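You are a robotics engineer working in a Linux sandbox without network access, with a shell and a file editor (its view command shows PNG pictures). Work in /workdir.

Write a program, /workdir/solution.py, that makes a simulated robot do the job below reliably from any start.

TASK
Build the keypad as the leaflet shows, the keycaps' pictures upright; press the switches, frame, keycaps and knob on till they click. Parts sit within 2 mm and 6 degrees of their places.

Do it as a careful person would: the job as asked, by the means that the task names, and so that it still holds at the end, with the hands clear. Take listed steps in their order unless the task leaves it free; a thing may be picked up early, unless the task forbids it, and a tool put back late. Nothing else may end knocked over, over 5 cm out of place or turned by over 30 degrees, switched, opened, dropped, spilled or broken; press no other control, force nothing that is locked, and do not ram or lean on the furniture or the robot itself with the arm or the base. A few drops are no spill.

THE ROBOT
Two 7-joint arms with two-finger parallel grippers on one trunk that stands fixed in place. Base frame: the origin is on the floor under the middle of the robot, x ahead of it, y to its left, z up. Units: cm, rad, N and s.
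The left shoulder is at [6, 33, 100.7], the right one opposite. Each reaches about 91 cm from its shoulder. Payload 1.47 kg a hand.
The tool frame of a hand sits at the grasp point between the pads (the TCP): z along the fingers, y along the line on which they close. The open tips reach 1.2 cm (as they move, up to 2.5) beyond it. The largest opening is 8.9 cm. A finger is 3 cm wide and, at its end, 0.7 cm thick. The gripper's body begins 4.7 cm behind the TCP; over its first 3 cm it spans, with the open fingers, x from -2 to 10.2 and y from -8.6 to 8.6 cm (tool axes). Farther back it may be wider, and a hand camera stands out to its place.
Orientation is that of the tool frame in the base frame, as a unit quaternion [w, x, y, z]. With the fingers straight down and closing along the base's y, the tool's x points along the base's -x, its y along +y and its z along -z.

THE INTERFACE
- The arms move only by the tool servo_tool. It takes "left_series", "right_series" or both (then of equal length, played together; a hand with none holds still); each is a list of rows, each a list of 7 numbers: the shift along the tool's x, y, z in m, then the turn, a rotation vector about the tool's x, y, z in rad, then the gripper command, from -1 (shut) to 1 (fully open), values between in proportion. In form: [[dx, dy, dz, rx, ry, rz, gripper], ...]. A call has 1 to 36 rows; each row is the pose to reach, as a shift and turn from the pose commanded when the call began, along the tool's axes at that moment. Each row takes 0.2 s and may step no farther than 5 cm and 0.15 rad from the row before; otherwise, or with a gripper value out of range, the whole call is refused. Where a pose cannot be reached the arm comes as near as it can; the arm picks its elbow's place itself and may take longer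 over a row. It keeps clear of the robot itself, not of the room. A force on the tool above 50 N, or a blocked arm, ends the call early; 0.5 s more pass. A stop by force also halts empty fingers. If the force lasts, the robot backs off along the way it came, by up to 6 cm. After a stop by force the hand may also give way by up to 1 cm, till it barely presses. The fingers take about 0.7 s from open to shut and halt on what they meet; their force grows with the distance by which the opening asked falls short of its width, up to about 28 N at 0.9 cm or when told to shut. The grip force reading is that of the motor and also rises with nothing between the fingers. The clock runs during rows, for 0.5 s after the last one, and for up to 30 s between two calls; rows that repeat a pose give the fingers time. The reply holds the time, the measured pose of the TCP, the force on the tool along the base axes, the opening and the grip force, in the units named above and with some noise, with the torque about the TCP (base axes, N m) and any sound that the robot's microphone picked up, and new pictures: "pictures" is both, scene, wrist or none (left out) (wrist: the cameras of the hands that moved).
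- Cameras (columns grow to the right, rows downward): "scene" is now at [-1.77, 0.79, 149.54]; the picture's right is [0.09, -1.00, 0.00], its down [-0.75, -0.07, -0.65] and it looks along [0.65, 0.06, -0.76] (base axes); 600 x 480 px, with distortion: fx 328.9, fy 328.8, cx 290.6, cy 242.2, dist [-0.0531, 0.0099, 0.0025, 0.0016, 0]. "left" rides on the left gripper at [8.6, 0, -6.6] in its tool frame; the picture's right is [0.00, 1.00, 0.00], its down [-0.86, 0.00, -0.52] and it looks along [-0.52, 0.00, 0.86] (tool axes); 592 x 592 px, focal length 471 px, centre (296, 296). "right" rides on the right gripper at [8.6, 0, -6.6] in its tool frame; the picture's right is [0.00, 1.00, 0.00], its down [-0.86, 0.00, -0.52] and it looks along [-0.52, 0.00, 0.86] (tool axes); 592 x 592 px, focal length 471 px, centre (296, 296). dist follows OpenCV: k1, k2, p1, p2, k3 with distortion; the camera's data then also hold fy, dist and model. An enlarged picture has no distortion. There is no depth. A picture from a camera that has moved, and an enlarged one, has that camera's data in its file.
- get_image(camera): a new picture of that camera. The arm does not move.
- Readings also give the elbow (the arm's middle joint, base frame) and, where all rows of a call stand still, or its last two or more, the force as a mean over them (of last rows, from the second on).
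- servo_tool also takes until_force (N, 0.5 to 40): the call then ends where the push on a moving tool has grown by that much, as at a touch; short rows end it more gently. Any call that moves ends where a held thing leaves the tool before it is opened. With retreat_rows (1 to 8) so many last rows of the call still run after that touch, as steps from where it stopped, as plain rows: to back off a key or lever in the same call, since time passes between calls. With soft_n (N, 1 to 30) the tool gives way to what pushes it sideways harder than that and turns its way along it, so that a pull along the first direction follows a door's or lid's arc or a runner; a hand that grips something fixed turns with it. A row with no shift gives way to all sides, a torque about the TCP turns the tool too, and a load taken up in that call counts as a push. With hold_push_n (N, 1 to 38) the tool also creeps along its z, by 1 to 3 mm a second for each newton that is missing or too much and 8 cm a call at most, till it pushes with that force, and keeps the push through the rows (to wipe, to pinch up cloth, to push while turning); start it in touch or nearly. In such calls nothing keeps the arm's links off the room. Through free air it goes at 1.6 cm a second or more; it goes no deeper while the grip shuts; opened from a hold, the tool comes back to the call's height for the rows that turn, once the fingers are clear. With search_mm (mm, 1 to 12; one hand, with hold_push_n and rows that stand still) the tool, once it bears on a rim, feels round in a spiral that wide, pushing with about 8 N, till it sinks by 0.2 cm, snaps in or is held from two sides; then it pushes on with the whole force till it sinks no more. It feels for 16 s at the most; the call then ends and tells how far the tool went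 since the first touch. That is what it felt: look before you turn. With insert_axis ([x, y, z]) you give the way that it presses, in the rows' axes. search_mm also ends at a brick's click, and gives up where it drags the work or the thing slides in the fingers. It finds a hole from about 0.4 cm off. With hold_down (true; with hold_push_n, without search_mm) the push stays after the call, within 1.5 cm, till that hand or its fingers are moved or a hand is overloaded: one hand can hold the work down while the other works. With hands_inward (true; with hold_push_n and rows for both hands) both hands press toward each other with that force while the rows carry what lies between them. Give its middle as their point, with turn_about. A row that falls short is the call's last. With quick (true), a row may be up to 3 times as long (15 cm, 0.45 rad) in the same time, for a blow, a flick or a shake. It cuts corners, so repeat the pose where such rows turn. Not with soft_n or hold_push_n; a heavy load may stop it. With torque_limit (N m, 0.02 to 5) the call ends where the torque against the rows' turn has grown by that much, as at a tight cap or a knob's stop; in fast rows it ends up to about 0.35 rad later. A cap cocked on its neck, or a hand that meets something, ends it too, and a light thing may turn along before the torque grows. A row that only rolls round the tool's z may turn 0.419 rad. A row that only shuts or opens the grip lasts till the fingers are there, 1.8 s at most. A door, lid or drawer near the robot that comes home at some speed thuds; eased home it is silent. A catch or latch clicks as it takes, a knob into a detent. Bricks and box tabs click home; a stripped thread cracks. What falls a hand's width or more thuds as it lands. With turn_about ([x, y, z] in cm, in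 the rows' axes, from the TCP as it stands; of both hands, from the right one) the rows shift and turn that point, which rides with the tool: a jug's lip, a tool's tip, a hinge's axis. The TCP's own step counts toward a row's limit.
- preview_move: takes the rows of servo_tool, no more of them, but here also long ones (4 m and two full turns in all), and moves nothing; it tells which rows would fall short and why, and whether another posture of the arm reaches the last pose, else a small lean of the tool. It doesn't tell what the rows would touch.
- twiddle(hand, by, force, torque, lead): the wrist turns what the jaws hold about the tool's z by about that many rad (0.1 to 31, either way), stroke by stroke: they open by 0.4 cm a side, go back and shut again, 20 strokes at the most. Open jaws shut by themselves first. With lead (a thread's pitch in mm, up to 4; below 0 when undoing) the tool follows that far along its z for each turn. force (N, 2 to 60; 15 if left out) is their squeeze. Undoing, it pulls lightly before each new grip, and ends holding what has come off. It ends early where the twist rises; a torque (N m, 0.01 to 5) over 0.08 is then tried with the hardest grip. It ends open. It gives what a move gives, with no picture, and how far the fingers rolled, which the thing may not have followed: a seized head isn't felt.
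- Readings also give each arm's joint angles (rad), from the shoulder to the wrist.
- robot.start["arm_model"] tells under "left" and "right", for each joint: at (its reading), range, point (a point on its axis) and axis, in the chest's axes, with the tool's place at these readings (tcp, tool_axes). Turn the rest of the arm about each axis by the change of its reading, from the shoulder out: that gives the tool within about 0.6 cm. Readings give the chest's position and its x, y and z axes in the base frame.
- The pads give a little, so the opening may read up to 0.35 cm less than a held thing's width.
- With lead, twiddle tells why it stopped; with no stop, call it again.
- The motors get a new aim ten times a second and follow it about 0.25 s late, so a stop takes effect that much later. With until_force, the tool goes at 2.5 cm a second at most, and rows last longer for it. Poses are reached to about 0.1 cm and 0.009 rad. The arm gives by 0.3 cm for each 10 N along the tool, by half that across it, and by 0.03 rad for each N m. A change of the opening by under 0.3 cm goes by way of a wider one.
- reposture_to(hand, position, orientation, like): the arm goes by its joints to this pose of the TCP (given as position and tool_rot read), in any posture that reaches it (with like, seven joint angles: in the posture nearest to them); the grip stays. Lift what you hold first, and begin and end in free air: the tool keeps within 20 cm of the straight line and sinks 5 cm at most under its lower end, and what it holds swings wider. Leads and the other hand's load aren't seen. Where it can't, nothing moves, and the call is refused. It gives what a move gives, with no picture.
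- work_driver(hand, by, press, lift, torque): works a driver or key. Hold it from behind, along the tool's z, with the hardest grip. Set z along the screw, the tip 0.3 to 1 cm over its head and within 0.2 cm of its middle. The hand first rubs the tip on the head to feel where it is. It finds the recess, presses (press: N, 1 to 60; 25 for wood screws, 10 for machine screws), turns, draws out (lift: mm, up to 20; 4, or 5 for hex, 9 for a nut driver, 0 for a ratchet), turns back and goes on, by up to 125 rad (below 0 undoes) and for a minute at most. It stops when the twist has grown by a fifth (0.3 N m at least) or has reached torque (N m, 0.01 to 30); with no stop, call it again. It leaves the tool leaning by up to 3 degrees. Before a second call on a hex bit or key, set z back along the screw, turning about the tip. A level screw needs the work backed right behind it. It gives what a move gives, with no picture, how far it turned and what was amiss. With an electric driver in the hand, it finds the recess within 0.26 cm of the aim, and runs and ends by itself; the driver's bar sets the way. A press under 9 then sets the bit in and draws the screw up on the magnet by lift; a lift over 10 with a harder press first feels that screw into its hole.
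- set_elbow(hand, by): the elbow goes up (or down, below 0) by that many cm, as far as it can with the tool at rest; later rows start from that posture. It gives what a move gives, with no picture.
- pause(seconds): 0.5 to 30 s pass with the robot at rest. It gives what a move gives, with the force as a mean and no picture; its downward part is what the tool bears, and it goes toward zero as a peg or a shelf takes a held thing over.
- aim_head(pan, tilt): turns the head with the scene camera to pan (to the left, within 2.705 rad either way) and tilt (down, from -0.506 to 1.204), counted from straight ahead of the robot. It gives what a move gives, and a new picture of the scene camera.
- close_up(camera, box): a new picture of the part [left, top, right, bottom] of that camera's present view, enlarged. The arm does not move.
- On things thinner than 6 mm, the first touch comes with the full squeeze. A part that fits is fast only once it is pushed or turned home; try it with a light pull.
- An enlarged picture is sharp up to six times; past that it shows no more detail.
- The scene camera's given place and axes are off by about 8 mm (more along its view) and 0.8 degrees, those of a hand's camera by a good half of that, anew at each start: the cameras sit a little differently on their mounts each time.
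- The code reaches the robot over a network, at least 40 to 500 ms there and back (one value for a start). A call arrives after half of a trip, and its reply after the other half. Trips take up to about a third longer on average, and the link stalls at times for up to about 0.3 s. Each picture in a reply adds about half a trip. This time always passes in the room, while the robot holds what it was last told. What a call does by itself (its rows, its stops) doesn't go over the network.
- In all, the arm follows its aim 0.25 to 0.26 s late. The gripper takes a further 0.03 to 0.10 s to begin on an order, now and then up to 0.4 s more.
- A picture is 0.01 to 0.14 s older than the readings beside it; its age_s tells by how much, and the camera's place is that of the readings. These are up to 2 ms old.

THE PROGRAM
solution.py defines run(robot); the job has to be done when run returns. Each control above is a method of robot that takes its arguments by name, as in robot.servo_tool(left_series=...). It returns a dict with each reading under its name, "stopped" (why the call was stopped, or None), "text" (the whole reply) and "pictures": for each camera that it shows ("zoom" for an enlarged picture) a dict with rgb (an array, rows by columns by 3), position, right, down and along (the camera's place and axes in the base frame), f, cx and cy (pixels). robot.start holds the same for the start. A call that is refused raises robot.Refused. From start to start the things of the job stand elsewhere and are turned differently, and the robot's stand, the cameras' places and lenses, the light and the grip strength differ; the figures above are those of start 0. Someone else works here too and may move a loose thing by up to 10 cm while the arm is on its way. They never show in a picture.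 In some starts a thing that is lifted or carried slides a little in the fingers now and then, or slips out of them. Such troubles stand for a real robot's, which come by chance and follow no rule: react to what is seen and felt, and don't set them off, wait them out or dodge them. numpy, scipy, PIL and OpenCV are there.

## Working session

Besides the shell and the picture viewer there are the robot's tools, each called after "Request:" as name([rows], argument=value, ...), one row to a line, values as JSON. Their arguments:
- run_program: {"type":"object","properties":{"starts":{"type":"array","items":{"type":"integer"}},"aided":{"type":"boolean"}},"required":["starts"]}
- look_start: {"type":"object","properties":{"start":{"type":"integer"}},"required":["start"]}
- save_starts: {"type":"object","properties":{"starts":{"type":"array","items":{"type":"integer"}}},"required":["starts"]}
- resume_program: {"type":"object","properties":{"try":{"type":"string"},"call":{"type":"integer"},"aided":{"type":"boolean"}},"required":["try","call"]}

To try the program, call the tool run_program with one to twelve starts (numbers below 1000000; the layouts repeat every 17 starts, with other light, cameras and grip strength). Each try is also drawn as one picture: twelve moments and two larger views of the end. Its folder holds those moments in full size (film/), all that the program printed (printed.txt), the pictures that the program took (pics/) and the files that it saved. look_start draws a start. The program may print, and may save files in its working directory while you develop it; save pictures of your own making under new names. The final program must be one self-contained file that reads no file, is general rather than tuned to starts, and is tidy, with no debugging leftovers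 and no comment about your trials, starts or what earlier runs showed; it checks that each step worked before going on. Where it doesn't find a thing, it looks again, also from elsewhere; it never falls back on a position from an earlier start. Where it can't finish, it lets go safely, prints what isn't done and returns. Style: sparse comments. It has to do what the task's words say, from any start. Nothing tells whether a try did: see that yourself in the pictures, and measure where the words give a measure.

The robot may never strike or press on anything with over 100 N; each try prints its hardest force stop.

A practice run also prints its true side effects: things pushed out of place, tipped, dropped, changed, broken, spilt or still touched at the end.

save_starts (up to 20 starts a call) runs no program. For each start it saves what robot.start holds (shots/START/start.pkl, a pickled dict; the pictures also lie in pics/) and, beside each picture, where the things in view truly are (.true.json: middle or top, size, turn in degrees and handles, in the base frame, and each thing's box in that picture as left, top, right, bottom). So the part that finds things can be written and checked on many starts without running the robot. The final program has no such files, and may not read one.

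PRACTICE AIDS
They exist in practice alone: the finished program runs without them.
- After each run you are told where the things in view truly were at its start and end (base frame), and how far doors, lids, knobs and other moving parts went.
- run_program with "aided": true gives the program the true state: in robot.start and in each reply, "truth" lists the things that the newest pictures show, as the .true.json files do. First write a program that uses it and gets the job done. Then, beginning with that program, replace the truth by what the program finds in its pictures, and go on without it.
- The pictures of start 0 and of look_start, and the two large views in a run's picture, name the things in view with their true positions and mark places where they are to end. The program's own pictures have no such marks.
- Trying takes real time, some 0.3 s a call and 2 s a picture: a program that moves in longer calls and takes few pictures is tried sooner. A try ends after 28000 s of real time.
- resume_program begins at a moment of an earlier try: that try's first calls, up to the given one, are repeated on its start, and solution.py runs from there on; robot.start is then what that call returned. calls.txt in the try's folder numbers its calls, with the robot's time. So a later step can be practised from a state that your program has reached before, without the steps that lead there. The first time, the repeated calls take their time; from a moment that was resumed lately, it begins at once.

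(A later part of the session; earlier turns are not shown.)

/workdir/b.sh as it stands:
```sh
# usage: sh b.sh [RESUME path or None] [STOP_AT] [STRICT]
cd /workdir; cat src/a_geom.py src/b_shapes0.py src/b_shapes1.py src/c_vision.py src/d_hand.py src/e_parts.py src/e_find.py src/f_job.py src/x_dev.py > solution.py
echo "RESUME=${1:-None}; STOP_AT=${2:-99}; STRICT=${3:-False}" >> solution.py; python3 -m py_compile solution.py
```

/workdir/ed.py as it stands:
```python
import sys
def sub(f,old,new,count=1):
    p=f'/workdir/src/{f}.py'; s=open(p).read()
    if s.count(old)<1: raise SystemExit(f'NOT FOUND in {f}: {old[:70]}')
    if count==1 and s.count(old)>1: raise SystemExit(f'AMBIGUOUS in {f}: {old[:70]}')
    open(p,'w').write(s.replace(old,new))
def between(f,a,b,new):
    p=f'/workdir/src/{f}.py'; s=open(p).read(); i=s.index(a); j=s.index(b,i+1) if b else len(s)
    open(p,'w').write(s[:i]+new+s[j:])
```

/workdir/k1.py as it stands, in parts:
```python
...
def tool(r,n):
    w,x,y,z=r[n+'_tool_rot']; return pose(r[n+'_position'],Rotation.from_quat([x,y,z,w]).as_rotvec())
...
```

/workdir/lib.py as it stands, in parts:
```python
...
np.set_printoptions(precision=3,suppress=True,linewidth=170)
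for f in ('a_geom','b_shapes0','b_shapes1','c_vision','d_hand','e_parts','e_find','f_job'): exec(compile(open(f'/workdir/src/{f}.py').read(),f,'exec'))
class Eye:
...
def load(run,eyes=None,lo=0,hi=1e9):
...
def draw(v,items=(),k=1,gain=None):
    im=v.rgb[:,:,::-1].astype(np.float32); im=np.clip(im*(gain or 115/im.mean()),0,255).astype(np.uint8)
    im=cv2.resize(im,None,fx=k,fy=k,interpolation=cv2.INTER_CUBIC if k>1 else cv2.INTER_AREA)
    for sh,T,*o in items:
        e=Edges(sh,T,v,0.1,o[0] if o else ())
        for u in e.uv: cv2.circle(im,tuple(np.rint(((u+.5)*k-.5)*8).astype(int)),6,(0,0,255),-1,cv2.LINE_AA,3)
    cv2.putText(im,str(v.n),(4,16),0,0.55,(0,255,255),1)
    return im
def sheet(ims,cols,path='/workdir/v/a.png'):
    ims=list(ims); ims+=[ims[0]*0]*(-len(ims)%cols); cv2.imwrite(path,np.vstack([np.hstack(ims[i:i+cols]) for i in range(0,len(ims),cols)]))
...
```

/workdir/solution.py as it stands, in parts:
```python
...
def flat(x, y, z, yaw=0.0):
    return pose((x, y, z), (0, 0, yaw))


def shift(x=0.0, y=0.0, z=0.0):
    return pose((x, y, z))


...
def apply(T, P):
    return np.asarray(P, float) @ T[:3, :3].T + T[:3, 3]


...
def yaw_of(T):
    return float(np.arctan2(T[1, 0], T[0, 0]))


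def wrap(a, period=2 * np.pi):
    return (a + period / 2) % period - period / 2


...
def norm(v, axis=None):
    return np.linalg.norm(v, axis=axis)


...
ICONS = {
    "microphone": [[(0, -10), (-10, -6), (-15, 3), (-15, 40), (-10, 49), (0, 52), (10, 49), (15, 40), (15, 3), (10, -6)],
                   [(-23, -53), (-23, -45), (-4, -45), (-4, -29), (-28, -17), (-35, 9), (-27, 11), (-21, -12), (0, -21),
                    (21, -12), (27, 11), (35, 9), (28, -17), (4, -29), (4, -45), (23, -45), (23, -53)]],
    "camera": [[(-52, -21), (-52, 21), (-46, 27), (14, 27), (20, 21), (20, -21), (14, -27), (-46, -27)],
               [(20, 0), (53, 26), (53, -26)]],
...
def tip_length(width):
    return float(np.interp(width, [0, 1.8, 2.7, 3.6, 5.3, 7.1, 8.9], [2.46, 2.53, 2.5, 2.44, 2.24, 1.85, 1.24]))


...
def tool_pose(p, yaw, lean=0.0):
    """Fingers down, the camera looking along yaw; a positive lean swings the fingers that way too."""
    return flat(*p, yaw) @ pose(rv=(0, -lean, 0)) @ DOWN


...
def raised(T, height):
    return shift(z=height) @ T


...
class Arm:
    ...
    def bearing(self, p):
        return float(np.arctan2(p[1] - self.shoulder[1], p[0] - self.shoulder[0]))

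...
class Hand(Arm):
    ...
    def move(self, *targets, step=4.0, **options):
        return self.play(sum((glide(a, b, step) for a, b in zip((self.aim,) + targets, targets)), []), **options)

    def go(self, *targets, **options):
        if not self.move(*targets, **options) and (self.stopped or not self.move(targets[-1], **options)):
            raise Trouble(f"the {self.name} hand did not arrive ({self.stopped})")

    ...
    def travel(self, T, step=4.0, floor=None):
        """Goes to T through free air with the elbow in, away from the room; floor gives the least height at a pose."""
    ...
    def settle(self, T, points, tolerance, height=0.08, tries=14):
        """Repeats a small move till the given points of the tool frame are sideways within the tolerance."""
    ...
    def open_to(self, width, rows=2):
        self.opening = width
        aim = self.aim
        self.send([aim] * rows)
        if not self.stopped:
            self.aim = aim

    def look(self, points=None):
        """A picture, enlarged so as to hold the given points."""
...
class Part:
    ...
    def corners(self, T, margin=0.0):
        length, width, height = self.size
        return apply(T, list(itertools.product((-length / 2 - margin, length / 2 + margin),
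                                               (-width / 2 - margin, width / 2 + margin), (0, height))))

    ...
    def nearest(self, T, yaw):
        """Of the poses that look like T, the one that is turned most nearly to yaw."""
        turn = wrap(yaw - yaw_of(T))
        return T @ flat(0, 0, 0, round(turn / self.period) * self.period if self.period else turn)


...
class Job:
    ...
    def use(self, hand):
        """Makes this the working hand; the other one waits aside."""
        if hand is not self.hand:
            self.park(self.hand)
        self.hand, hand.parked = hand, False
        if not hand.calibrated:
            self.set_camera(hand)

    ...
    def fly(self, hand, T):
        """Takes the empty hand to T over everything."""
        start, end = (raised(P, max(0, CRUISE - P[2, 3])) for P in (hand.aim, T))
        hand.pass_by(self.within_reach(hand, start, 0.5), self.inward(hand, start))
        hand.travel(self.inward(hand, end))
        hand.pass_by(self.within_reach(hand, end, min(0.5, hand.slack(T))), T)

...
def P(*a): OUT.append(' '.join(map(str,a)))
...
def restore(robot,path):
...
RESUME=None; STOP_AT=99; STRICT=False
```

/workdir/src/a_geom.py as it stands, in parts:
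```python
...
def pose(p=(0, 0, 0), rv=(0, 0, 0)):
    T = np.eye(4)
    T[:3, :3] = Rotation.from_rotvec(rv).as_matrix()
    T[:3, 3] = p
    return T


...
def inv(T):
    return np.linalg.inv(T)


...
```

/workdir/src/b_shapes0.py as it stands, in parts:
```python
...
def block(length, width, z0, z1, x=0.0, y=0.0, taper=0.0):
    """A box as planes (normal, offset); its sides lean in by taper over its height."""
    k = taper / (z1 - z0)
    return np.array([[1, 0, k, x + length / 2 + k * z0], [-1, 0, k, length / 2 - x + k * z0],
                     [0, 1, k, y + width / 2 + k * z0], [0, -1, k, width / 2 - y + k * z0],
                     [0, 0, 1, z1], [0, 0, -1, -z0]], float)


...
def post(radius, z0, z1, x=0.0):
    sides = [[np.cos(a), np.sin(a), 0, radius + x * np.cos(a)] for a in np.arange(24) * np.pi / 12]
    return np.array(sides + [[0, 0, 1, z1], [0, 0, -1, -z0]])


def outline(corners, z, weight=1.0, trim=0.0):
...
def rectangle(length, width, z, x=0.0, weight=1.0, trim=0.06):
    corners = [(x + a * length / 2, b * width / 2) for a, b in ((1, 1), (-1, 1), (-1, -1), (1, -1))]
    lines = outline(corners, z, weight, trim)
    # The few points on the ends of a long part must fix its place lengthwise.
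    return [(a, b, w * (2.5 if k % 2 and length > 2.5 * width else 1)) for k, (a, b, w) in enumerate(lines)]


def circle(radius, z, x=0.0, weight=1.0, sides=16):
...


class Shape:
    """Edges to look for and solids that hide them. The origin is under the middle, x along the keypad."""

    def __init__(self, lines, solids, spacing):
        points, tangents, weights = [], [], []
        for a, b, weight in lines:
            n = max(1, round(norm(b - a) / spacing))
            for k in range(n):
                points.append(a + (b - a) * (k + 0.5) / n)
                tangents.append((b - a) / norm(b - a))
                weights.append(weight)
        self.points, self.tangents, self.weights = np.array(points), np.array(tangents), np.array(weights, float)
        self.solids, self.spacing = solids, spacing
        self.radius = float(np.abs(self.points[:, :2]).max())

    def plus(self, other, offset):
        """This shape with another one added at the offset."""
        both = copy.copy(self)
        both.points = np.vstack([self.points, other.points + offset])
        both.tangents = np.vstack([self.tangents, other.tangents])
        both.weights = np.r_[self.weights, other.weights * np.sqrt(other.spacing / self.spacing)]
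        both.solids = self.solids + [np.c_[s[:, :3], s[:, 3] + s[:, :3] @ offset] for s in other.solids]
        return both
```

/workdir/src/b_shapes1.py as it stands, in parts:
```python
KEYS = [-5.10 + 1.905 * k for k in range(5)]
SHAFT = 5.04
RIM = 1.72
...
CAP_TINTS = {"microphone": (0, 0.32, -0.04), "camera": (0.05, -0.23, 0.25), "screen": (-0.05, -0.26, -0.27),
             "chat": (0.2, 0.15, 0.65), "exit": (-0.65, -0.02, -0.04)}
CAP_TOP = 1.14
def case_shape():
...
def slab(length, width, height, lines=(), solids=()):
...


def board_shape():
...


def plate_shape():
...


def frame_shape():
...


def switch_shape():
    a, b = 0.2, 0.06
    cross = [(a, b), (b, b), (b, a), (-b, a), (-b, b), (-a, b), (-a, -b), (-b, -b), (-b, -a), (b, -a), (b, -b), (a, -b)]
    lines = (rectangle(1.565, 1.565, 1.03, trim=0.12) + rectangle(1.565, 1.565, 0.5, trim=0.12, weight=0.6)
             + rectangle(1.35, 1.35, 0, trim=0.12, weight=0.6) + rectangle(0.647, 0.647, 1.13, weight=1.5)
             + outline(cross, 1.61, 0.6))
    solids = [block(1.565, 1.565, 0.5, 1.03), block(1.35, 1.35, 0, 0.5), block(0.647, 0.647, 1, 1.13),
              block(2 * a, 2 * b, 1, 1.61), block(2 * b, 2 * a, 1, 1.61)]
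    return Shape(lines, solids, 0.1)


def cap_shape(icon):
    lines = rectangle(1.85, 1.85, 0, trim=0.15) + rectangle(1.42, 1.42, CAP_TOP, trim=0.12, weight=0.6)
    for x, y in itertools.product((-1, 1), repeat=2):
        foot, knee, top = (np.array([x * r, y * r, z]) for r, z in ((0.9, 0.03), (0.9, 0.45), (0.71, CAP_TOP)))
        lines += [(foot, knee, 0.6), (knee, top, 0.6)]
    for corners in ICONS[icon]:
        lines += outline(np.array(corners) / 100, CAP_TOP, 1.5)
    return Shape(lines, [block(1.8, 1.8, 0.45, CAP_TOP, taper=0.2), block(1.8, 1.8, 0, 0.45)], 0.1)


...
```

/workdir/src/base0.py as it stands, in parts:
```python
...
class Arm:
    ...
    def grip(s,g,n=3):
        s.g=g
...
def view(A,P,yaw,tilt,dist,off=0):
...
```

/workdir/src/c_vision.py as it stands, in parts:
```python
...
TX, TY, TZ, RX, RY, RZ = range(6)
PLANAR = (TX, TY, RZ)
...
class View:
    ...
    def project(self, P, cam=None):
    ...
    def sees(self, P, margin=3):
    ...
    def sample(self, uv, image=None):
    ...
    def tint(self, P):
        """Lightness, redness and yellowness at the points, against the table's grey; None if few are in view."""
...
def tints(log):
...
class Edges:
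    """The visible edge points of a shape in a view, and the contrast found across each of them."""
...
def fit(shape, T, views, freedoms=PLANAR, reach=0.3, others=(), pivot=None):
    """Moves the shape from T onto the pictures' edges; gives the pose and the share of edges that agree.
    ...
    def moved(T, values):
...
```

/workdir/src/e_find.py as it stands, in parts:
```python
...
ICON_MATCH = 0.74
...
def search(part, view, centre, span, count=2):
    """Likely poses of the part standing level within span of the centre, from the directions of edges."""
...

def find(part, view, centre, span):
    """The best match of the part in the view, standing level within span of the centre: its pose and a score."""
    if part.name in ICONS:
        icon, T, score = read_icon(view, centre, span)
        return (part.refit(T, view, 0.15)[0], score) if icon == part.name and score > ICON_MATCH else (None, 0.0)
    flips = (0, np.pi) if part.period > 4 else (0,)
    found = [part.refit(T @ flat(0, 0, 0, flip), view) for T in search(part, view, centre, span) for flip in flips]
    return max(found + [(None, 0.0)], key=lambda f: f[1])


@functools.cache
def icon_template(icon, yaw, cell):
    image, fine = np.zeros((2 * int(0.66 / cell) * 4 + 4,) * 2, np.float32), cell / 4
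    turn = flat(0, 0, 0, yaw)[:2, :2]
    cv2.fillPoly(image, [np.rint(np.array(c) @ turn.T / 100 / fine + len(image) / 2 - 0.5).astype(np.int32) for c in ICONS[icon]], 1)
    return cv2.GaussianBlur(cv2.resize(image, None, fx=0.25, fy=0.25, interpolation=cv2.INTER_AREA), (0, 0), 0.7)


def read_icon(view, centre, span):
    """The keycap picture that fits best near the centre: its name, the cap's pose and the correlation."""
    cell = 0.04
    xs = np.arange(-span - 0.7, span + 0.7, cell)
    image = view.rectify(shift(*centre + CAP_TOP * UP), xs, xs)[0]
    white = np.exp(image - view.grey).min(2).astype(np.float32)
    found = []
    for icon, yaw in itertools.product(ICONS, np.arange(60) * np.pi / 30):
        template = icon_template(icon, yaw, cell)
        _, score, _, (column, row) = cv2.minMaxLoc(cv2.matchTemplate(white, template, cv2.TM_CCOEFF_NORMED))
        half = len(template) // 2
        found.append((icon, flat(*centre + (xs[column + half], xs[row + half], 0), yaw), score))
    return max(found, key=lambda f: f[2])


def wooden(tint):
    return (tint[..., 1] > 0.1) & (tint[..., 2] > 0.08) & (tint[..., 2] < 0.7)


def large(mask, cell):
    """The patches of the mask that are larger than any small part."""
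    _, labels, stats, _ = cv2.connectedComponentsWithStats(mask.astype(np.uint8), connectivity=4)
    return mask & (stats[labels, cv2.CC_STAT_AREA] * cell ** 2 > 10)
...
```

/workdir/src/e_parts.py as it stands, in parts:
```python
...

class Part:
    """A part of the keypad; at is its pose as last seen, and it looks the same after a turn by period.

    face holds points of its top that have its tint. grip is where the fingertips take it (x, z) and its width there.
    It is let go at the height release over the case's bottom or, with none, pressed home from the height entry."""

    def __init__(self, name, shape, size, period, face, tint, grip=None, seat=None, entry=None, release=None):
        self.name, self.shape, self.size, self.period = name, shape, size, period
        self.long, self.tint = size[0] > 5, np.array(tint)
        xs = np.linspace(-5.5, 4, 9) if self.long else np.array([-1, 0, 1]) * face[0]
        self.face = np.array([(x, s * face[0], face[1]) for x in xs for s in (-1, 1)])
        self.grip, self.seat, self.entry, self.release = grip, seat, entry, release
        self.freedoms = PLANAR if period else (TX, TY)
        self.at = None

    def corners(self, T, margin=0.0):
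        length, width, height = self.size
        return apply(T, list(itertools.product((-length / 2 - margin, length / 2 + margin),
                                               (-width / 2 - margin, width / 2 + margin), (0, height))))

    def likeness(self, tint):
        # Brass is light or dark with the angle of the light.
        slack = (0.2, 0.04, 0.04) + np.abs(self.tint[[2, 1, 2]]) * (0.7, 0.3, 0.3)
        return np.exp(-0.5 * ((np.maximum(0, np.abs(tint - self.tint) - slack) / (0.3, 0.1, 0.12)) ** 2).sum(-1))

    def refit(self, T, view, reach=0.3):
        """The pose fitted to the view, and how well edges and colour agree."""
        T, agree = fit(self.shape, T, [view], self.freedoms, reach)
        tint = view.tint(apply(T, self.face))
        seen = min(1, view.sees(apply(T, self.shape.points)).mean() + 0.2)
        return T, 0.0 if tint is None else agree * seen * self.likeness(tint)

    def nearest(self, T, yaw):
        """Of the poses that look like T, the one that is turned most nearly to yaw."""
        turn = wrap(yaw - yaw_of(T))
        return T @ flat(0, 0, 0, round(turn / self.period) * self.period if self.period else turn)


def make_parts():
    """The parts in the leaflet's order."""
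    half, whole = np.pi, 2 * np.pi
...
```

```bash
cd /workdir && export OMP_NUM_THREADS=1 && ls runs/022_start6/cp*; cat > src/x_exp.py <<'EOF'
def tgrasp(lean,width,h,x=0.0):
    T=tool_pose((0,0,0),np.pi,lean)
    return shift(*(x,0,h)-apply(T,(-1.1,0,tip_length(width)-0.4)))@T
def main(robot):
    job=restore(robot,RESUME); hand=job.hands[1]; job.use(hand)
    def truth(name,p):
        t=min((t for t in robot.seen if name in t['name']),key=lambda t:norm(np.subtract(t['centre'][:2],p[:2]))); P('TRUTH',robot.n,t['name'],t['centre'],t['foot_top_z'],t['tilt'],t['yaw']); return np.r_[t['centre'][:2],72],t
    def photos(name,p,n=3):
        for k in range(n):
            hand.opening=3.4; job.fly(hand,tool_pose(p+(0,0,7),hand.bearing(p)+np.pi+(k-1)*(n>1)*1.9)); hand.look(job.loose[-1].corners(shift(*p),0.9)); p,t=truth(name,p)
        return p,t
    def flip(p,yaw,w,l0,h0,l1,dest,x=0.0):
        G=flat(*p,yaw)@tgrasp(l0,w,h0,x); hand.opening=w+1.4
        job.fly(hand,raised(G,4)); hand.go(raised(G,1.5)); hand.move(G,step=0.3,until_force=4); hand.settle(G,[(0,0,2.5)],0.1,0.06,4)
        hand.open_to(w-0.9,4); P('width',hand.width)
        hand.go(raised(hand.aim,3),step=1.5)
        R=flat(*dest,hand.bearing(dest))@tgrasp(l1,w,0.5)
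        hand.travel(raised(R,3.5),2.5); hand.go(raised(R,1.2),step=1); hand.move(raised(R,-0.1),step=0.15,until_force=2.5); P('release above',hand.tool[2,3]-R[2,3],hand.joints,hand.force)
        hand.open_to(hand.width+1.4,4); hand.go(raised(hand.aim,4),step=1.5)
    sw=min((p for p in job.loose if p.name=='switch'),key=lambda p:norm(p.at[:2,3]-(66,-23)))
    cap=min((p for p in job.loose if p.name in ICONS),key=lambda p:norm(p.at[:2,3]-(56,-14)))
    for part,name,dest in((job.parts[-1],'knob',(66,-15,72)),(cap,'keycap',(65,-10,72)),(sw,'switch',(66,-21,72))):
        dest=np.array(dest,float); w=part.grip[2]; p=part.at[:3,3]; yaw=yaw_of(part.nearest(part.at,hand.bearing(p))) if name!='keycap' else hand.bearing(p)+wrap(yaw_of(part.at)-hand.bearing(p),np.pi/2)
        for k in range(2):
            flip(p,yaw,w,-1.05,0.55 if k==0 else 0.7,0.38,dest); p,t=photos(name,dest); yaw=hand.bearing(dest)
        for k in range(3):
            if t['tilt']<10: break
            flip(p,yaw,w,0.2,0.95,-1.05,dest,-0.3 if name=='keycap' and t['tilt']<150 else 0); p,t=photos(name,dest,1)
EOF
cat > bx.sh <<'EOF'
sh b.sh "$1" 99 True; cat src/x_exp.py >> solution.py; python3 -m py_compile solution.py
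EOF
sh bx.sh "'/workdir/runs/022_start6/$(ls runs/022_start6 | grep cp | sort -V | head -1)'"; grep RESUME= solution.py
```

```text
runs/022_start6/cp101.pkl
runs/022_start6/cp116.pkl
runs/022_start6/cp151.pkl
runs/022_start6/cp189.pkl
runs/022_start6/cp219.pkl
runs/022_start6/cp249.pkl
runs/022_start6/cp280.pkl
runs/022_start6/cp305.pkl
runs/022_start6/cp338.pkl
runs/022_start6/cp382.pkl
runs/022_start6/cp450.pkl
runs/022_start6/cp486.pkl
runs/022_start6/cp534.pkl
runs/022_start6/cp569.pkl
runs/022_start6/cp588.pkl
runs/022_start6/cp608.pkl
runs/022_start6/cp630.pkl
runs/022_start6/cp652.pkl
runs/022_start6/cp658.pkl
runs/022_start6/cp73.pkl
RESUME='/workdir/runs/022_start6/cp73.pkl'; STOP_AT=99; STRICT=True
```

Request:
resume_program(try="runs/022_start6", call=73, aided=true)

```text
start 6: the program ran to its end; ended at 170 s after 7 calls; force stops 0; side effects: kp knob is still touched; picture: runs/023_start6/film.png
truly, at the start (base frame, cm): keypad case middle [66.9, 2.1, 72.9], turned -114.0 degrees; damping pad middle [57.3, 25.5, 73.9], turned -102.0 degrees; circuit board middle [64.2, 24.1, 74.9], turned -102.0 degrees; brass plate middle [71.5, 22.5, 73.9], turned -102.0 degrees; key switch middle [55.5, 9.4, 72.8], turned 136.0 degrees; keycap middle [81.0, -5.1, 72.6], turned -133.0 degrees; key switch middle [58.2, -7.1, 72.8], turned -37.0 degrees; keycap middle [56.4, -14.4, 72.6], turned 102.0 degrees; key switch middle [85.8, 0.2, 72.8], turned 105.0 degrees; keycap middle [73.7, -29.9, 72.6], turned 40.0 degrees; key switch middle [76.8, 2.2, 72.8], turned -108.0 degrees; keycap middle [53.7, -6.2, 72.6], turned -145.0 degrees; key switch middle [66.0, -23.1, 72.8], turned 171.0 degrees; keycap middle [73.4, -23.3, 72.6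], turned 31.0 degrees; top frame middle [80.1, 20.7, 74.2], turned -102.0 degrees; volume knob middle [57.3, -21.9, 72.9], turned 46.0 degrees
truly, at the end (base frame, cm): keypad case middle [66.9, 2.1, 72.9], turned -114.0 degrees; damping pad middle [57.3, 25.5, 73.9], turned -102.0 degrees; circuit board middle [64.2, 24.1, 74.9], turned -102.0 degrees; brass plate middle [71.5, 22.5, 73.9], turned -102.0 degrees; key switch middle [55.5, 9.4, 72.8], turned 136.0 degrees; keycap middle [81.0, -5.1, 72.6], turned -133.0 degrees; key switch middle [58.2, -7.1, 72.8], turned -37.0 degrees; keycap middle [56.4, -14.4, 72.6], turned 102.0 degrees; key switch middle [85.8, 0.2, 72.8], turned 105.0 degrees; key switch middle [76.8, 2.2, 72.8], turned -108.0 degrees; keycap middle [53.7, -6.2, 72.6], turned -145.0 degrees; key switch middle [66.0, -23.1, 72.8], turned 171.0 degrees; top frame middle [80.1, 20.7, 74.2], turned -102.0 degrees; volume knob middle [65.9, -15.4, 76.0], turned 91.0 degrees; parts rest middle [69.1, 23.0, 72.9], turned -102.0 degrees; leaflet middle [101.2, -2.3, 85.3], turned -93.0 degrees
e {self.name} hand did not get through ({self.stopped})")
<run_path>.Trouble: the right hand did not get through (None)

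calls 7 cpu 1
```

```bash
cd /workdir; head -12 runs/023_start6/trace.txt | cut -c1-260; cat > t2.py <<'EOF'
from lib import *
L=pickle.load(open('runs/023_start6/log.pkl','rb'))
for n,(k,kw,r) in enumerate(L,1): print(n,k,r['right_position'],r['right_elbow'],np.round(r['right_joint angles'],2),r['right_grip_width'])
print(L[-1][2]['text'][-400:])
EOF
python3 t2.py
```

```text
    settle 4 -> True
width 2.08
      # 7 servo_tool right hand out of reach, approached as far as the arm can: row 12 (row 12: the arm is stretched; short by 0.5 cm and 0.052 rad)
Traceback (most recent call last):
  File "solution.py", line 1472, in run
    try: main(rec)
         ~~~~^^^^^
  File "solution.py", line 1525, in main
    flip(p,yaw,w,-1.05,0.55 if k==0 else 0.7,0.38,dest); p,t=photos(name,dest); yaw=hand.bearing(dest)
    ~~~~^^^^^^^^^^^^^^^^^^^^^^^^^^^^^^^^^^^^^^^^^^^^^^^
  File "solution.py", line 1518, in flip
    hand.travel(raised(R,3.5),2.5); hand.go(raised(R,1.2),step=1); hand.move(raised(R,-0.1),step=0.15,until_force=2.5); P('release above',hand.tool[2,3]-R[2,3],hand.joints,hand.force)
1 servo_tool [55.75, -22.21, 83.12] [3.81, -3.98, 107.34] [ 1.82  1.31 -1.35  2.56  2.77  0.85 -1.58] 3.49
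2 servo_tool [55.81, -22.12, 78.59] [5.05, -3.65, 104.46] [ 1.77  1.37 -1.22  2.52  2.92  0.87 -1.62] 3.49
3 servo_tool [55.85, -22.16, 76.02] [5.63, -2.94, 103.02] [ 1.74  1.42 -1.15  2.48  3.01  0.87 -1.64] 3.49
4 servo_tool [55.98, -22.11, 74.55] [6.0, -3.43, 102.29] [ 1.72  1.44 -1.12  2.46  3.05  0.87 -1.66] 3.49
5 servo_tool [55.99, -22.1, 74.57] [6.04, -3.35, 102.22] [ 1.73  1.44 -1.12  2.46  3.05  0.87 -1.66] 2.08
6 servo_tool [55.94, -22.1, 77.5] [5.48, -3.46, 103.71] [ 1.76  1.39 -1.19  2.5   2.96  0.87 -1.63] 2.08
7 servo_tool [67.25, -14.93, 77.6] [34.74, -24.69, 101.63] [ 0.44  1.46 -1.1   0.34  1.04  1.85 -0.16] 2.08
39, 1.038, 1.85, -0.164]
right_elbow: [34.74, -24.69, 101.63]
right hand out of reach, approached as far as the arm can: row 12 (row 12: the arm is stretched; short by 0.5 cm and 0.052 rad)
right joints allow a turn about the tool's z of: [3.142, -2.967]
chest position: [0.0, -0.02, 100.71]
chest axes: [[1.0, -0.0001, -0.0001], [0.0001, 1.0, 0.0], [0.0001, 0.0, 1.0]]
head pan, tilt: [-0.012, 0.85]
```

```bash
cd /workdir && sed -i "s/(66,-15,72)/(62,-17,72)/; s/(65,-10,72)/(60,-12,72)/; s/(66,-21,72)/(62,-24,72)/; s/0.7,0.38,dest/0.7,0.33,dest/" src/x_exp.py && sh bx.sh "'/workdir/runs/022_start6/cp73.pkl'"
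```

```text
(no output)
```

Request:
resume_program(try="runs/022_start6", call=73, aided=true)

```text
start 6: the program ran to its end; ended at 556 s after 226 calls; force stops 0; side effects: none; picture: runs/024_start6/film.png
truly, at the start (base frame, cm): keypad case middle [66.9, 2.1, 72.9], turned -114.0 degrees; damping pad middle [57.3, 25.5, 73.9], turned -102.0 degrees; circuit board middle [64.2, 24.1, 74.9], turned -102.0 degrees; brass plate middle [71.5, 22.5, 73.9], turned -102.0 degrees; key switch middle [55.5, 9.4, 72.8], turned 136.0 degrees; keycap middle [81.0, -5.1, 72.6], turned -133.0 degrees; key switch middle [58.2, -7.1, 72.8], turned -37.0 degrees; keycap middle [56.4, -14.4, 72.6], turned 102.0 degrees; key switch middle [85.8, 0.2, 72.8], turned 105.0 degrees; keycap middle [73.7, -29.9, 72.6], turned 40.0 degrees; key switch middle [76.8, 2.2, 72.8], turned -108.0 degrees; keycap middle [53.7, -6.2, 72.6], turned -145.0 degrees; key switch middle [66.0, -23.1, 72.8], turned 171.0 degrees; keycap middle [73.4, -23.3, 72.6], turned 31.0 degrees; top frame middle [80.1, 20.7, 74.2], turned -102.0 degrees; volume knob middle [57.3, -21.9, 72.9], turned 46.0 degrees
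truly, at the end (base frame, cm): keypad case middle [66.9, 2.1, 72.9], turned -114.0 degrees; damping pad middle [57.3, 25.5, 73.9], turned -102.0 degrees; circuit board middle [64.2, 24.1, 74.9], turned -102.0 degrees; brass plate middle [71.5, 22.5, 73.9], turned -102.0 degrees; key switch middle [55.5, 9.4, 72.8], turned 136.0 degrees; keycap middle [81.0, -5.1, 72.6], turned -133.0 degrees; key switch middle [58.2, -7.1, 72.8], turned -37.0 degrees; keycap middle [60.0, -12.0, 72.6], turned 112.0 degrees; keycap middle [73.7, -29.9, 72.6], turned 40.0 degrees; keycap middle [53.7, -6.2, 72.6], turned -145.0 degrees; key switch middle [59.8, -24.4, 72.8], turned -172.0 degrees; top frame middle [80.1, 20.7, 74.2], turned -102.0 degrees; volume knob middle [61.7, -17.2, 72.9], turned 61.0 degrees; parts rest middle [69.1, 23.0, 72.9], turned -102.0 degrees
calls 226 cpu 8
```

```bash
cd /workdir; grep -v settle runs/024_start6/trace.txt | cut -c1-150 | sed 's/  */ /g' | head -80
```

```text
width 2.1
release above 0.7808375629541757 [ 0.81 1.33 -1.15 1.06 1.01 1.64 -0.42] [-0.4 -0.5 0.5]
TRUTH 17 volume knob [62.6, -17.2, 73.0] [71.5, 74.5] 90 106.0
TRUTH 21 volume knob [62.6, -17.2, 73.0] [71.5, 74.5] 90 106.0
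TRUTH 25 volume knob [62.6, -17.2, 73.0] [71.5, 74.5] 90 106.0
width 2.06
release above 0.7308375629541644 [ 0.7 1.17 -0.81 1.08 0.7 1.49 -0.31] [ 0.8 -0.2 0. ]
TRUTH 41 volume knob [62.6, -16.8, 72.9] [72.0, 73.8] 180 150.0
TRUTH 45 volume knob [62.6, -16.8, 72.9] [72.0, 73.8] 180 150.0
TRUTH 49 volume knob [62.6, -16.8, 72.9] [72.0, 73.8] 180 150.0
width 2.06
release above 0.8209838303161234 [ 1.33 0.93 -0.95 2.24 3. 0.73 -2.25] [ 0.4 0. -0.1]
TRUTH 67 volume knob [61.6, -17.1, 73.0] [71.5, 74.5] 90 105.0
width 2.09
release above 0.7509838303161303 [ 1.38 1. -0.99 2.25 2.98 0.74 -2.17] [0.4 0. 0. ]
TRUTH 84 volume knob [61.7, -17.2, 72.9] [72.0, 73.7] 0 61.0
width 1.81
release above 0.7329538767581028 [ 0.86 1.23 -0.96 1.1 0.83 1.54 -0.37] [0.1 0.9 0.5]
TRUTH 101 keycap [60.5, -11.9, 72.8] [71.8, 73.9] 105 111.0
TRUTH 105 keycap [60.5, -11.9, 72.8] [71.8, 73.9] 105 111.0
TRUTH 109 keycap [60.5, -11.9, 72.8] [71.8, 73.9] 105 111.0
width 1.82
release above 0.7329538767581028 [ 0.81 1.18 -0.83 1.1 0.72 1.49 -0.33] [0.3 0.3 0.8]
TRUTH 128 keycap [59.7, -11.9, 72.6] [72.0, 73.1] 180 108.0
TRUTH 132 keycap [59.7, -11.9, 72.6] [72.0, 73.1] 180 108.0
TRUTH 136 keycap [59.7, -11.9, 72.6] [72.0, 73.1] 180 108.0
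width 1.81
release above 0.5568374049170188 [ 1.44 0.95 -0.96 2.25 3. 0.74 -2.25] [-0.9 -0.6 0.1]
TRUTH 156 keycap [60.3, -11.9, 72.8] [71.8, 73.9] 105 111.0
width 1.78
release above 0.2768374049170319 [ 1.47 1. -0.98 2.25 3. 0.75 -2.18] [0. 0.1 0.5]
TRUTH 174 keycap [60.0, -12.0, 72.6] [72.0, 73.1] 0 112.0
width 1.56
release above 0.710022915380577 [ 0.65 1.14 -0.84 1.2 0.71 1.46 -0.35] [-0.7 0.4 0.2]
TRUTH 191 key switch [62.2, -24.0, 72.8] [71.9, 73.8] 77 -171.0
TRUTH 195 key switch [62.2, -24.0, 72.8] [71.9, 73.8] 77 -171.0
TRUTH 199 key switch [62.2, -24.0, 72.8] [71.9, 73.8] 77 -171.0
width 1.57
release above 0.7200229153805822 [ 0.65 1.15 -0.87 1.19 0.74 1.47 -0.35] [-0.2 0.2 0.9]
TRUTH 218 key switch [59.8, -24.4, 72.8] [72.0, 73.6] 0 -172.0
TRUTH 222 key switch [59.8, -24.4, 72.8] [72.0, 73.6] 0 -172.0
TRUTH 226 key switch [59.8, -24.4, 72.8] [72.0, 73.6] 0 -172.0
```

```bash
cd /workdir && export OMP_NUM_THREADS=1; cp runs/022_start6/cp73.pkl runs/024_start6/ && cat > t2.py <<'EOF'
from lib import *
V=load('024_start6')
sheet([cv2.resize(draw(V[n]),(250,250),interpolation=cv2.INTER_AREA) for n in (17,21,25,41,45,84,101,105,109,128,132,136,191,195,199)],5)
EOF
python3 t2.py
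```

```text
(no output)
```

View /workdir/v/a.png

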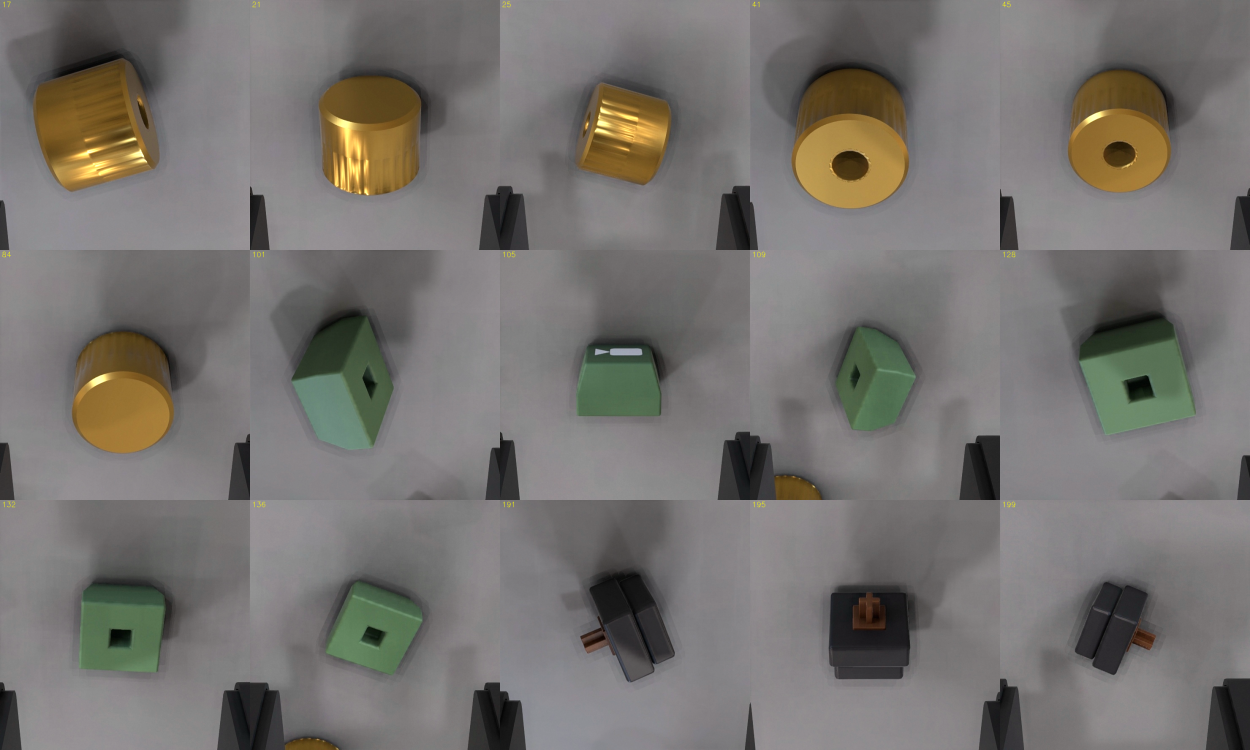

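```bash
cd /workdir && export OMP_NUM_THREADS=1 && python3 - <<'EOF'
from ed import *
between('b_shapes0','    def plus(',None,'''    def moved(self, T):
        shape = copy.copy(self)
        shape.points, shape.tangents = apply(T, self.points), self.tangents @ T[:3, :3].T
        shape.solids = [planes * (1, 1, 1, -1) @ inv(T) * (1, 1, 1, -1) for planes in self.solids]
        return shape

    def plus(self, other):
        both = copy.copy(self)
        both.points, both.tangents = np.vstack([self.points, other.points]), np.vstack([self.tangents, other.tangents])
        both.weights = np.r_[self.weights, other.weights * np.sqrt(other.spacing / self.spacing)]
        both.solids = self.solids + other.solids
        return both

    def distance(self, P):
        return np.min([(P @ planes[:, :3].T - planes[:, 3]).max(-1) for planes in self.solids], axis=0)


''')
sub('b_shapes0','class Shape:','''def ribs(*profile):
    """Lines up the four corners of a square body, through (half width, height) points."""
    return [(np.array([x * a, y * a, z0]), np.array([x * b, y * b, z1]), 0.6)
            for x, y in itertools.product((-1, 1), repeat=2) for (a, z0), (b, z1) in zip(profile, profile[1:])]


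class Shape:''')
sub('b_shapes1','''             + outline(cross, 1.61, 0.6))''','''             + outline(cross, 1.61, 0.6) + ribs((0.665, 0.05), (0.665, 0.45)) + ribs((0.77, 0.55), (0.77, 0.98)))''')
sub('b_shapes1','''def switch_shape():
    a, b = 0.2, 0.06
''','''def switch_shape():
    a, b = 0.2, 0.06
    stem = [(np.array([x, y, 1.15]), np.array([x, y, 1.6]), 0.6) for x, y in ((a, 0), (0, a), (-a, 0), (0, -a))]
''')
sub('b_shapes1',"""0.647, 0.647, 1.13, weight=1.5)
""","""0.647, 0.647, 1.13, weight=1.5) + stem
""")
between('b_shapes1','def cap_shape',None,'''def cap_shape(icon=None):
    lines = (rectangle(1.85, 1.85, 0, trim=0.15) + rectangle(1.42, 1.42, CAP_TOP, trim=0.12, weight=0.6)
             + rectangle(0.46, 0.46, 0, weight=1.5) + ribs((0.9, 0.03), (0.9, 0.45), (0.71, CAP_TOP)))
    for corners in ICONS.get(icon, ()):
        lines += outline(np.array(corners) / 100, CAP_TOP, 1.5)
    return Shape(lines, [block(1.8, 1.8, 0.45, CAP_TOP, taper=0.2), block(1.8, 1.8, 0, 0.45)], 0.1)


def knob_shape():
    rings = ((0.95, 1.75), (1.05, 1.64), (1.05, 0.08), (0.96, 0))
    lines = sum((circle(r, z, sides=32) for r, z in rings), []) + circle(0.32, 0, weight=2.5)
    return Shape(lines, [post(1.03, 0.08, 1.64), post(0.93, 0, 1.75)], 0.1)


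''')
between('e_parts','class Part:',None,'''class Part:
    """A part of the keypad; at is its pose as last seen, and it looks the same after a turn by period.

    face holds points of its top that have its tint. grip is where the fingertips take it (x, z) and its width there.
    If it misses its seat, it rests higher by lip. It is let go at the height release or, with none, pressed home."""

    def __init__(self, name, shape, size, period, face, tint, grip=None, seat=None, lip=None, release=None):
        self.name, self.shape, self.size, self.period = name, shape, size, period
        self.long, self.tint = size[0] > 5, np.array(tint)
        xs = np.linspace(-5.5, 4, 9) if self.long else np.array([-1, 0, 1]) * face[0]
        self.face = np.array([(x, s * face[0], face[1]) for x in xs for s in (-1, 1)])
        self.grip, self.seat, self.lip, self.release = grip, seat, lip, release
        self.freedoms = PLANAR if period else (TX, TY)
        self.at, self.near, self.tilt, self.form, self.forms = None, None, 0, self, [self]

    def tipping(self, shape, waist, *tilts):
        """Adds the forms in which it can lie, with its top tipped toward +x and its widest part over the origin."""
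        for tilt in tilts:
            form, T = copy.copy(self), pose(rv=(0, np.radians(tilt), 0)) @ shift(z=-waist)
            T = shift(z=-apply(T, shape.points)[:, 2].min()) @ T
            form.tilt, form.shape = tilt, shape.moved(T)
            form.face = apply(T, [(x, y, self.size[2] * 0.45) for x in (-0.4, 0, 0.4) for y in (-0.4, 0.4)])
            if tilt < 180 or self.period:
                form.period, form.freedoms = 2 * np.pi if tilt < 180 else np.pi / 2, PLANAR
            self.forms.append(form)
        return self

    def lose(self, near=None):
        self.at, self.near = None, self.at[:3, 3] if near is None else near

    def corners(self, T, margin=0.0):
        length, width, height = self.size
        return apply(T, list(itertools.product((-length / 2 - margin, length / 2 + margin),
                                               (-width / 2 - margin, width / 2 + margin), (0, height))))

    def likeness(self, tint):
        # Brass is light or dark with the angle of the light.
        slack = (0.2, 0.04, 0.04) + np.abs(self.tint[[2, 1, 2]]) * (0.7, 0.3, 0.3)
        return np.exp(-0.5 * ((np.maximum(0, np.abs(tint - self.tint) - slack) / (0.3, 0.1, 0.12)) ** 2).sum(-1))

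    def refit(self, T, views, reach=0.3):
        """The pose fitted to the views, and how well edges and colour agree."""
        T, agree = fit(self.shape, T, views, self.freedoms, reach)
        return T, agree * self.credit(T, views)

    def credit(self, T, views):
        """How much of the part the best of the views shows at T, and in how right a colour."""
        shown = [(view.sees(apply(T, self.shape.points)).mean(), view.tint(apply(T, self.face))) for view in views]
        return max([min(1, share + 0.25) * self.likeness(tint) for share, tint in shown if tint is not None] + [0.0])

    def nearest(self, T, yaw):
        """Of the poses that look like T, the one that is turned most nearly to yaw."""
        turn = wrap(yaw - yaw_of(T))
        return T @ flat(0, 0, 0, round(turn / self.period) * self.period if self.period else turn)


def make_parts():
    """The parts in the leaflet's order."""
    half, whole, switch, knob = np.pi, 2 * np.pi, switch_shape(), knob_shape()
    parts = [
        Part("case", case_shape(), (15.11, 5.2, RIM), half, (2.08, RIM), (0.37, 0, 0)),
        Part("pad", slab(12.76, 2.54, 0.2), (12.76, 2.54, 0.2), half, (0.5, 0.2), (-0.56, -0.02, -0.05),
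             (0, -0.12, 2.54), (0, 0, 0.51), 1.8, RIM + 0.2),
        Part("board", board_shape(), (12.87, 2.6, 2.2), whole, (0.9, 0.14), (-0.1, -0.42, 0.2),
             (SHAFT - 0.6, 0.22, 1.21), (0, 0, 0.71), 1.0, 1.35),
        Part("plate", plate_shape(), (13.67, 3.61, 0.26), whole, (1.25, 0.26), (0.2, 0.17, 0.52),
             (0, -0.12, 3.61), (0, 0, 1.45), 1.45, RIM + 0.2)]
    parts += [Part("switch", switch, (1.565, 1.565, 1.61), half / 2, (0.58, 1.03), (-0.68, 0, -0.03),
                   (0.7, 0.6, 1.565), (x, 0, 1.2), 0.51).tipping(switch, 0.77, 78, 90, 135) for x in KEYS]
    parts.append(Part("frame", frame_shape(), (15.26, 5.39, 0.9), half, (2.0, 0.9), (0.15, 0.11, 0.18),
                      (0, 0.25, 5.39), (0, 0, 1.44), 0.28))
    parts += [Part(icon, cap_shape(icon), (1.85, 1.85, CAP_TOP), whole, (0.63, CAP_TOP), CAP_TINTS[icon],
                   (0.7, 0.15, 1.85), (x, 0, 2.38), 0.43).tipping(cap_shape(), 0.3, 105, 180) for icon, x in zip(ICONS, KEYS)]
    return parts + [Part("knob", knob, (2.1, 2.1, 1.75), 0, (0.55, 1.75), (-0.05, 0.22, 0.6),
                         (0.3, 0.9, 2.1), (SHAFT, 0, 1.9), 1.0).tipping(knob, 0.87, 90, 180)]


''')
between('e_find','def find(','@functools.cache','''def find(part, view, centre, span):
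    """The best match of the part in the view, standing level within span of the centre: its pose and a score."""
    if part.name in ICONS and not part.tilt:
        icon, T, score = read_icon(view, centre, span)
        return (part.refit(T, [view], 0.15)[0], score) if icon == part.name and score > ICON_MATCH else (None, 0.0)
    flips = (0, np.pi) if part.period > 4 else (0,)
    found = [part.refit(T @ flat(0, 0, 0, flip), [view]) for T in search(part, view, centre, span) for flip in flips]
    return max(found + [(None, 0.0)], key=lambda f: f[1])


def tumble(form, T, views):
    """Like refit, for a part that may lean on something; it takes views from several sides."""
    level = form.refit(T, views, 0.2)
    if level[1] > 0.8:
        return level
    turns, middle = (RX, RY, RZ) if form.period else (RX, RY), shift(z=form.face[0, 2] / 2)
    for freedoms, reach in (((TX, TY, TZ), 0.8), (turns + (TX, TY, TZ), 0.3), ((TX, TY, TZ) + turns, 0.2)) * 2:
        T, agree = fit(form.shape, T, views, freedoms, reach, pivot=T @ middle)
    score = agree * form.credit(T, views)
    return (T, score) if score > level[1] + 0.1 and T[2, 2] > 0.8 else level


def recognise(kinds, views, place):
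    """The small part that lies near the place, upright or not: its kind, form, pose and score."""
    patch = place + np.array([(x, y, 0.9) for x in np.linspace(-1, 1, 9) for y in np.linspace(-1, 1, 9)])
    colours = np.vstack([tints(view.sample(view.project(patch)[0], view.log) - view.grey) for view in views])
    best = (-np.inf, None, None, None, 0.0)
    for part in kinds:
        for form in part.forms if (part.likeness(colours) > 0.5).mean() > 0.12 else ():
            starts = [T for T, _ in (find(form, view, place, 1.2) for view in views) if T is not None]
            if starts:
                T, score = max((form.refit(T, views, 0.2) for T in starts), key=lambda f: f[1])
                if len(views) > 1:
                    T, score = tumble(form, T, views)
                # Of two forms that both fit, the one that explains more edges is right.
                edges = sum(Edges(form.shape, T, view, 0.05).weight.sum() for view in views)
                best = max(best, ((score - 0.4) * edges ** 0.5, part, form, T, score), key=lambda b: b[0])
                if score > 0.85 and part.period:
                    break
    return best[1:]


''')
EOF
cat > t4.py <<'EOF'
from lib import *
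P_=make_parts(); kinds=[P_[4]]+P_[10:]
def test(vs,label):
    v=vs[0]; t=min((t for t in v.truth if t['name'] in('key switch','keycap','volume knob')),key=lambda t:norm(v.project(np.array([t['centre']]))[0][0]-296))
    t0=time.process_time(); part,form,T,s=recognise(kinds,vs,np.r_[np.add(t['centre'][:2],(0.3,-0.2)),72])
    print(label,t['name'][-6:],t['tilt'],t['yaw'],'->',part and (part.name,form.tilt,round(s,2),(T[:3,3]-(*t['centre'][:2],72)).round(2).tolist(),round(np.degrees(yaw_of(T))),round(np.degrees(np.arccos(min(1,T[2,2]))))),round(time.process_time()-t0))
V=load('024_start6')
for g in ((17,21,25),(41,45,49),(101,105,109),(128,132,136),(191,195,199),(218,222,226)):
    test([V[n] for n in g],g)
    for n in g[:2]: test([V[n]],n)
for n in (67,84,156,174): test([V[n]],n)
V=load('022_start0',None,238,267)
for n in (238,261,267): test([V[n]],n)
EOF
python3 t4.py
```

```text
(17, 21, 25) e knob 90 106.0 -> ('knob', 90, np.float64(0.92), [-0.01, -0.03, 0.0], 16, 0) 22
17 e knob 90 106.0 -> ('knob', 90, np.float64(0.95), [-0.01, -0.03, 0.0], 16, 0) 4
21 e knob 90 106.0 -> ('knob', 90, np.float64(0.95), [0.01, -0.02, 0.0], 16, 0) 3
(41, 45, 49) e knob 180 150.0 -> ('knob', 180, np.float64(0.93), [-0.03, -0.01, 0.0], 0, 0) 29
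41 e knob 180 150.0 -> ('knob', 180, np.float64(0.95), [-0.04, -0.01, 0.0], 0, 0) 6
45 e knob 180 150.0 -> ('knob', 180, np.float64(0.98), [-0.03, -0.01, 0.0], 0, 0) 6
(101, 105, 109) keycap 105 111.0 -> ('camera', 105, np.float64(0.79), [-0.21, -0.04, 0.0], 21, 0) 31
101 keycap 105 111.0 -> ('camera', 105, np.float64(0.84), [-0.2, 0.0, 0.0], 18, 0) 4
105 keycap 105 111.0 -> ('camera', 105, np.float64(0.95), [-0.21, -0.04, 0.0], 20, 0) 4
(128, 132, 136) keycap 180 108.0 -> ('camera', 180, np.float64(0.7), [-0.05, -0.04, 0.0], 17, 0) 30
128 keycap 180 108.0 -> ('camera', 180, np.float64(0.69), [-0.03, -0.03, 0.0], 17, 0) 4
132 keycap 180 108.0 -> ('camera', 180, np.float64(0.76), [-0.04, -0.03, 0.0], 15, 0) 4
(191, 195, 199) switch 77 -171.0 -> ('switch', 78, np.float64(0.87), [-0.03, -0.01, 0.0], 8, 0) 15
191 switch 77 -171.0 -> ('switch', 78, np.float64(0.96), [-0.0, -0.06, 0.0], 11, 0) 2
195 switch 77 -171.0 -> ('switch', 78, np.float64(0.84), [-0.05, -0.02, 0.0], 9, 0) 3
(218, 222, 226) switch 0 -172.0 -> ('switch', 0, np.float64(0.88), [0.02, -0.04, 0.0], 8, 0) 9
218 switch 0 -172.0 -> ('switch', 0, np.float64(0.78), [0.0, 0.01, 0.0], 8, 0) 3
222 switch 0 -172.0 -> ('switch', 0, np.float64(0.88), [0.02, -0.05, 0.0], 8, 0) 1
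67 e knob 90 105.0 -> ('knob', 90, np.float64(0.95), [-0.03, -0.01, 0.0], 15, 0) 5
84 e knob 0 61.0 -> ('knob', 0, np.float64(0.98), [-0.02, 0.05, 0.0], 0, 0) 6
156 keycap 105 111.0 -> ('camera', 105, np.float64(0.97), [-0.25, -0.06, 0.0], 21, 0) 3
174 keycap 0 112.0 -> ('camera', 0, np.float64(0.9), [-0.03, -0.01, 0.0], 111, 0) 4
238 switch 77 -67.0 -> ('switch', 78, np.float64(0.92), [0.09, 0.03, 0.0], 114, 0) 2
261 switch 90 -70.0 -> ('switch', 90, np.float64(0.9), [0.09, -0.05, 0.0], 111, 0) 3
267 switch 90 -70.0 -> ('switch', 90, np.float64(0.82), [-0.0, -0.04, 0.0], 111, 0) 3
```

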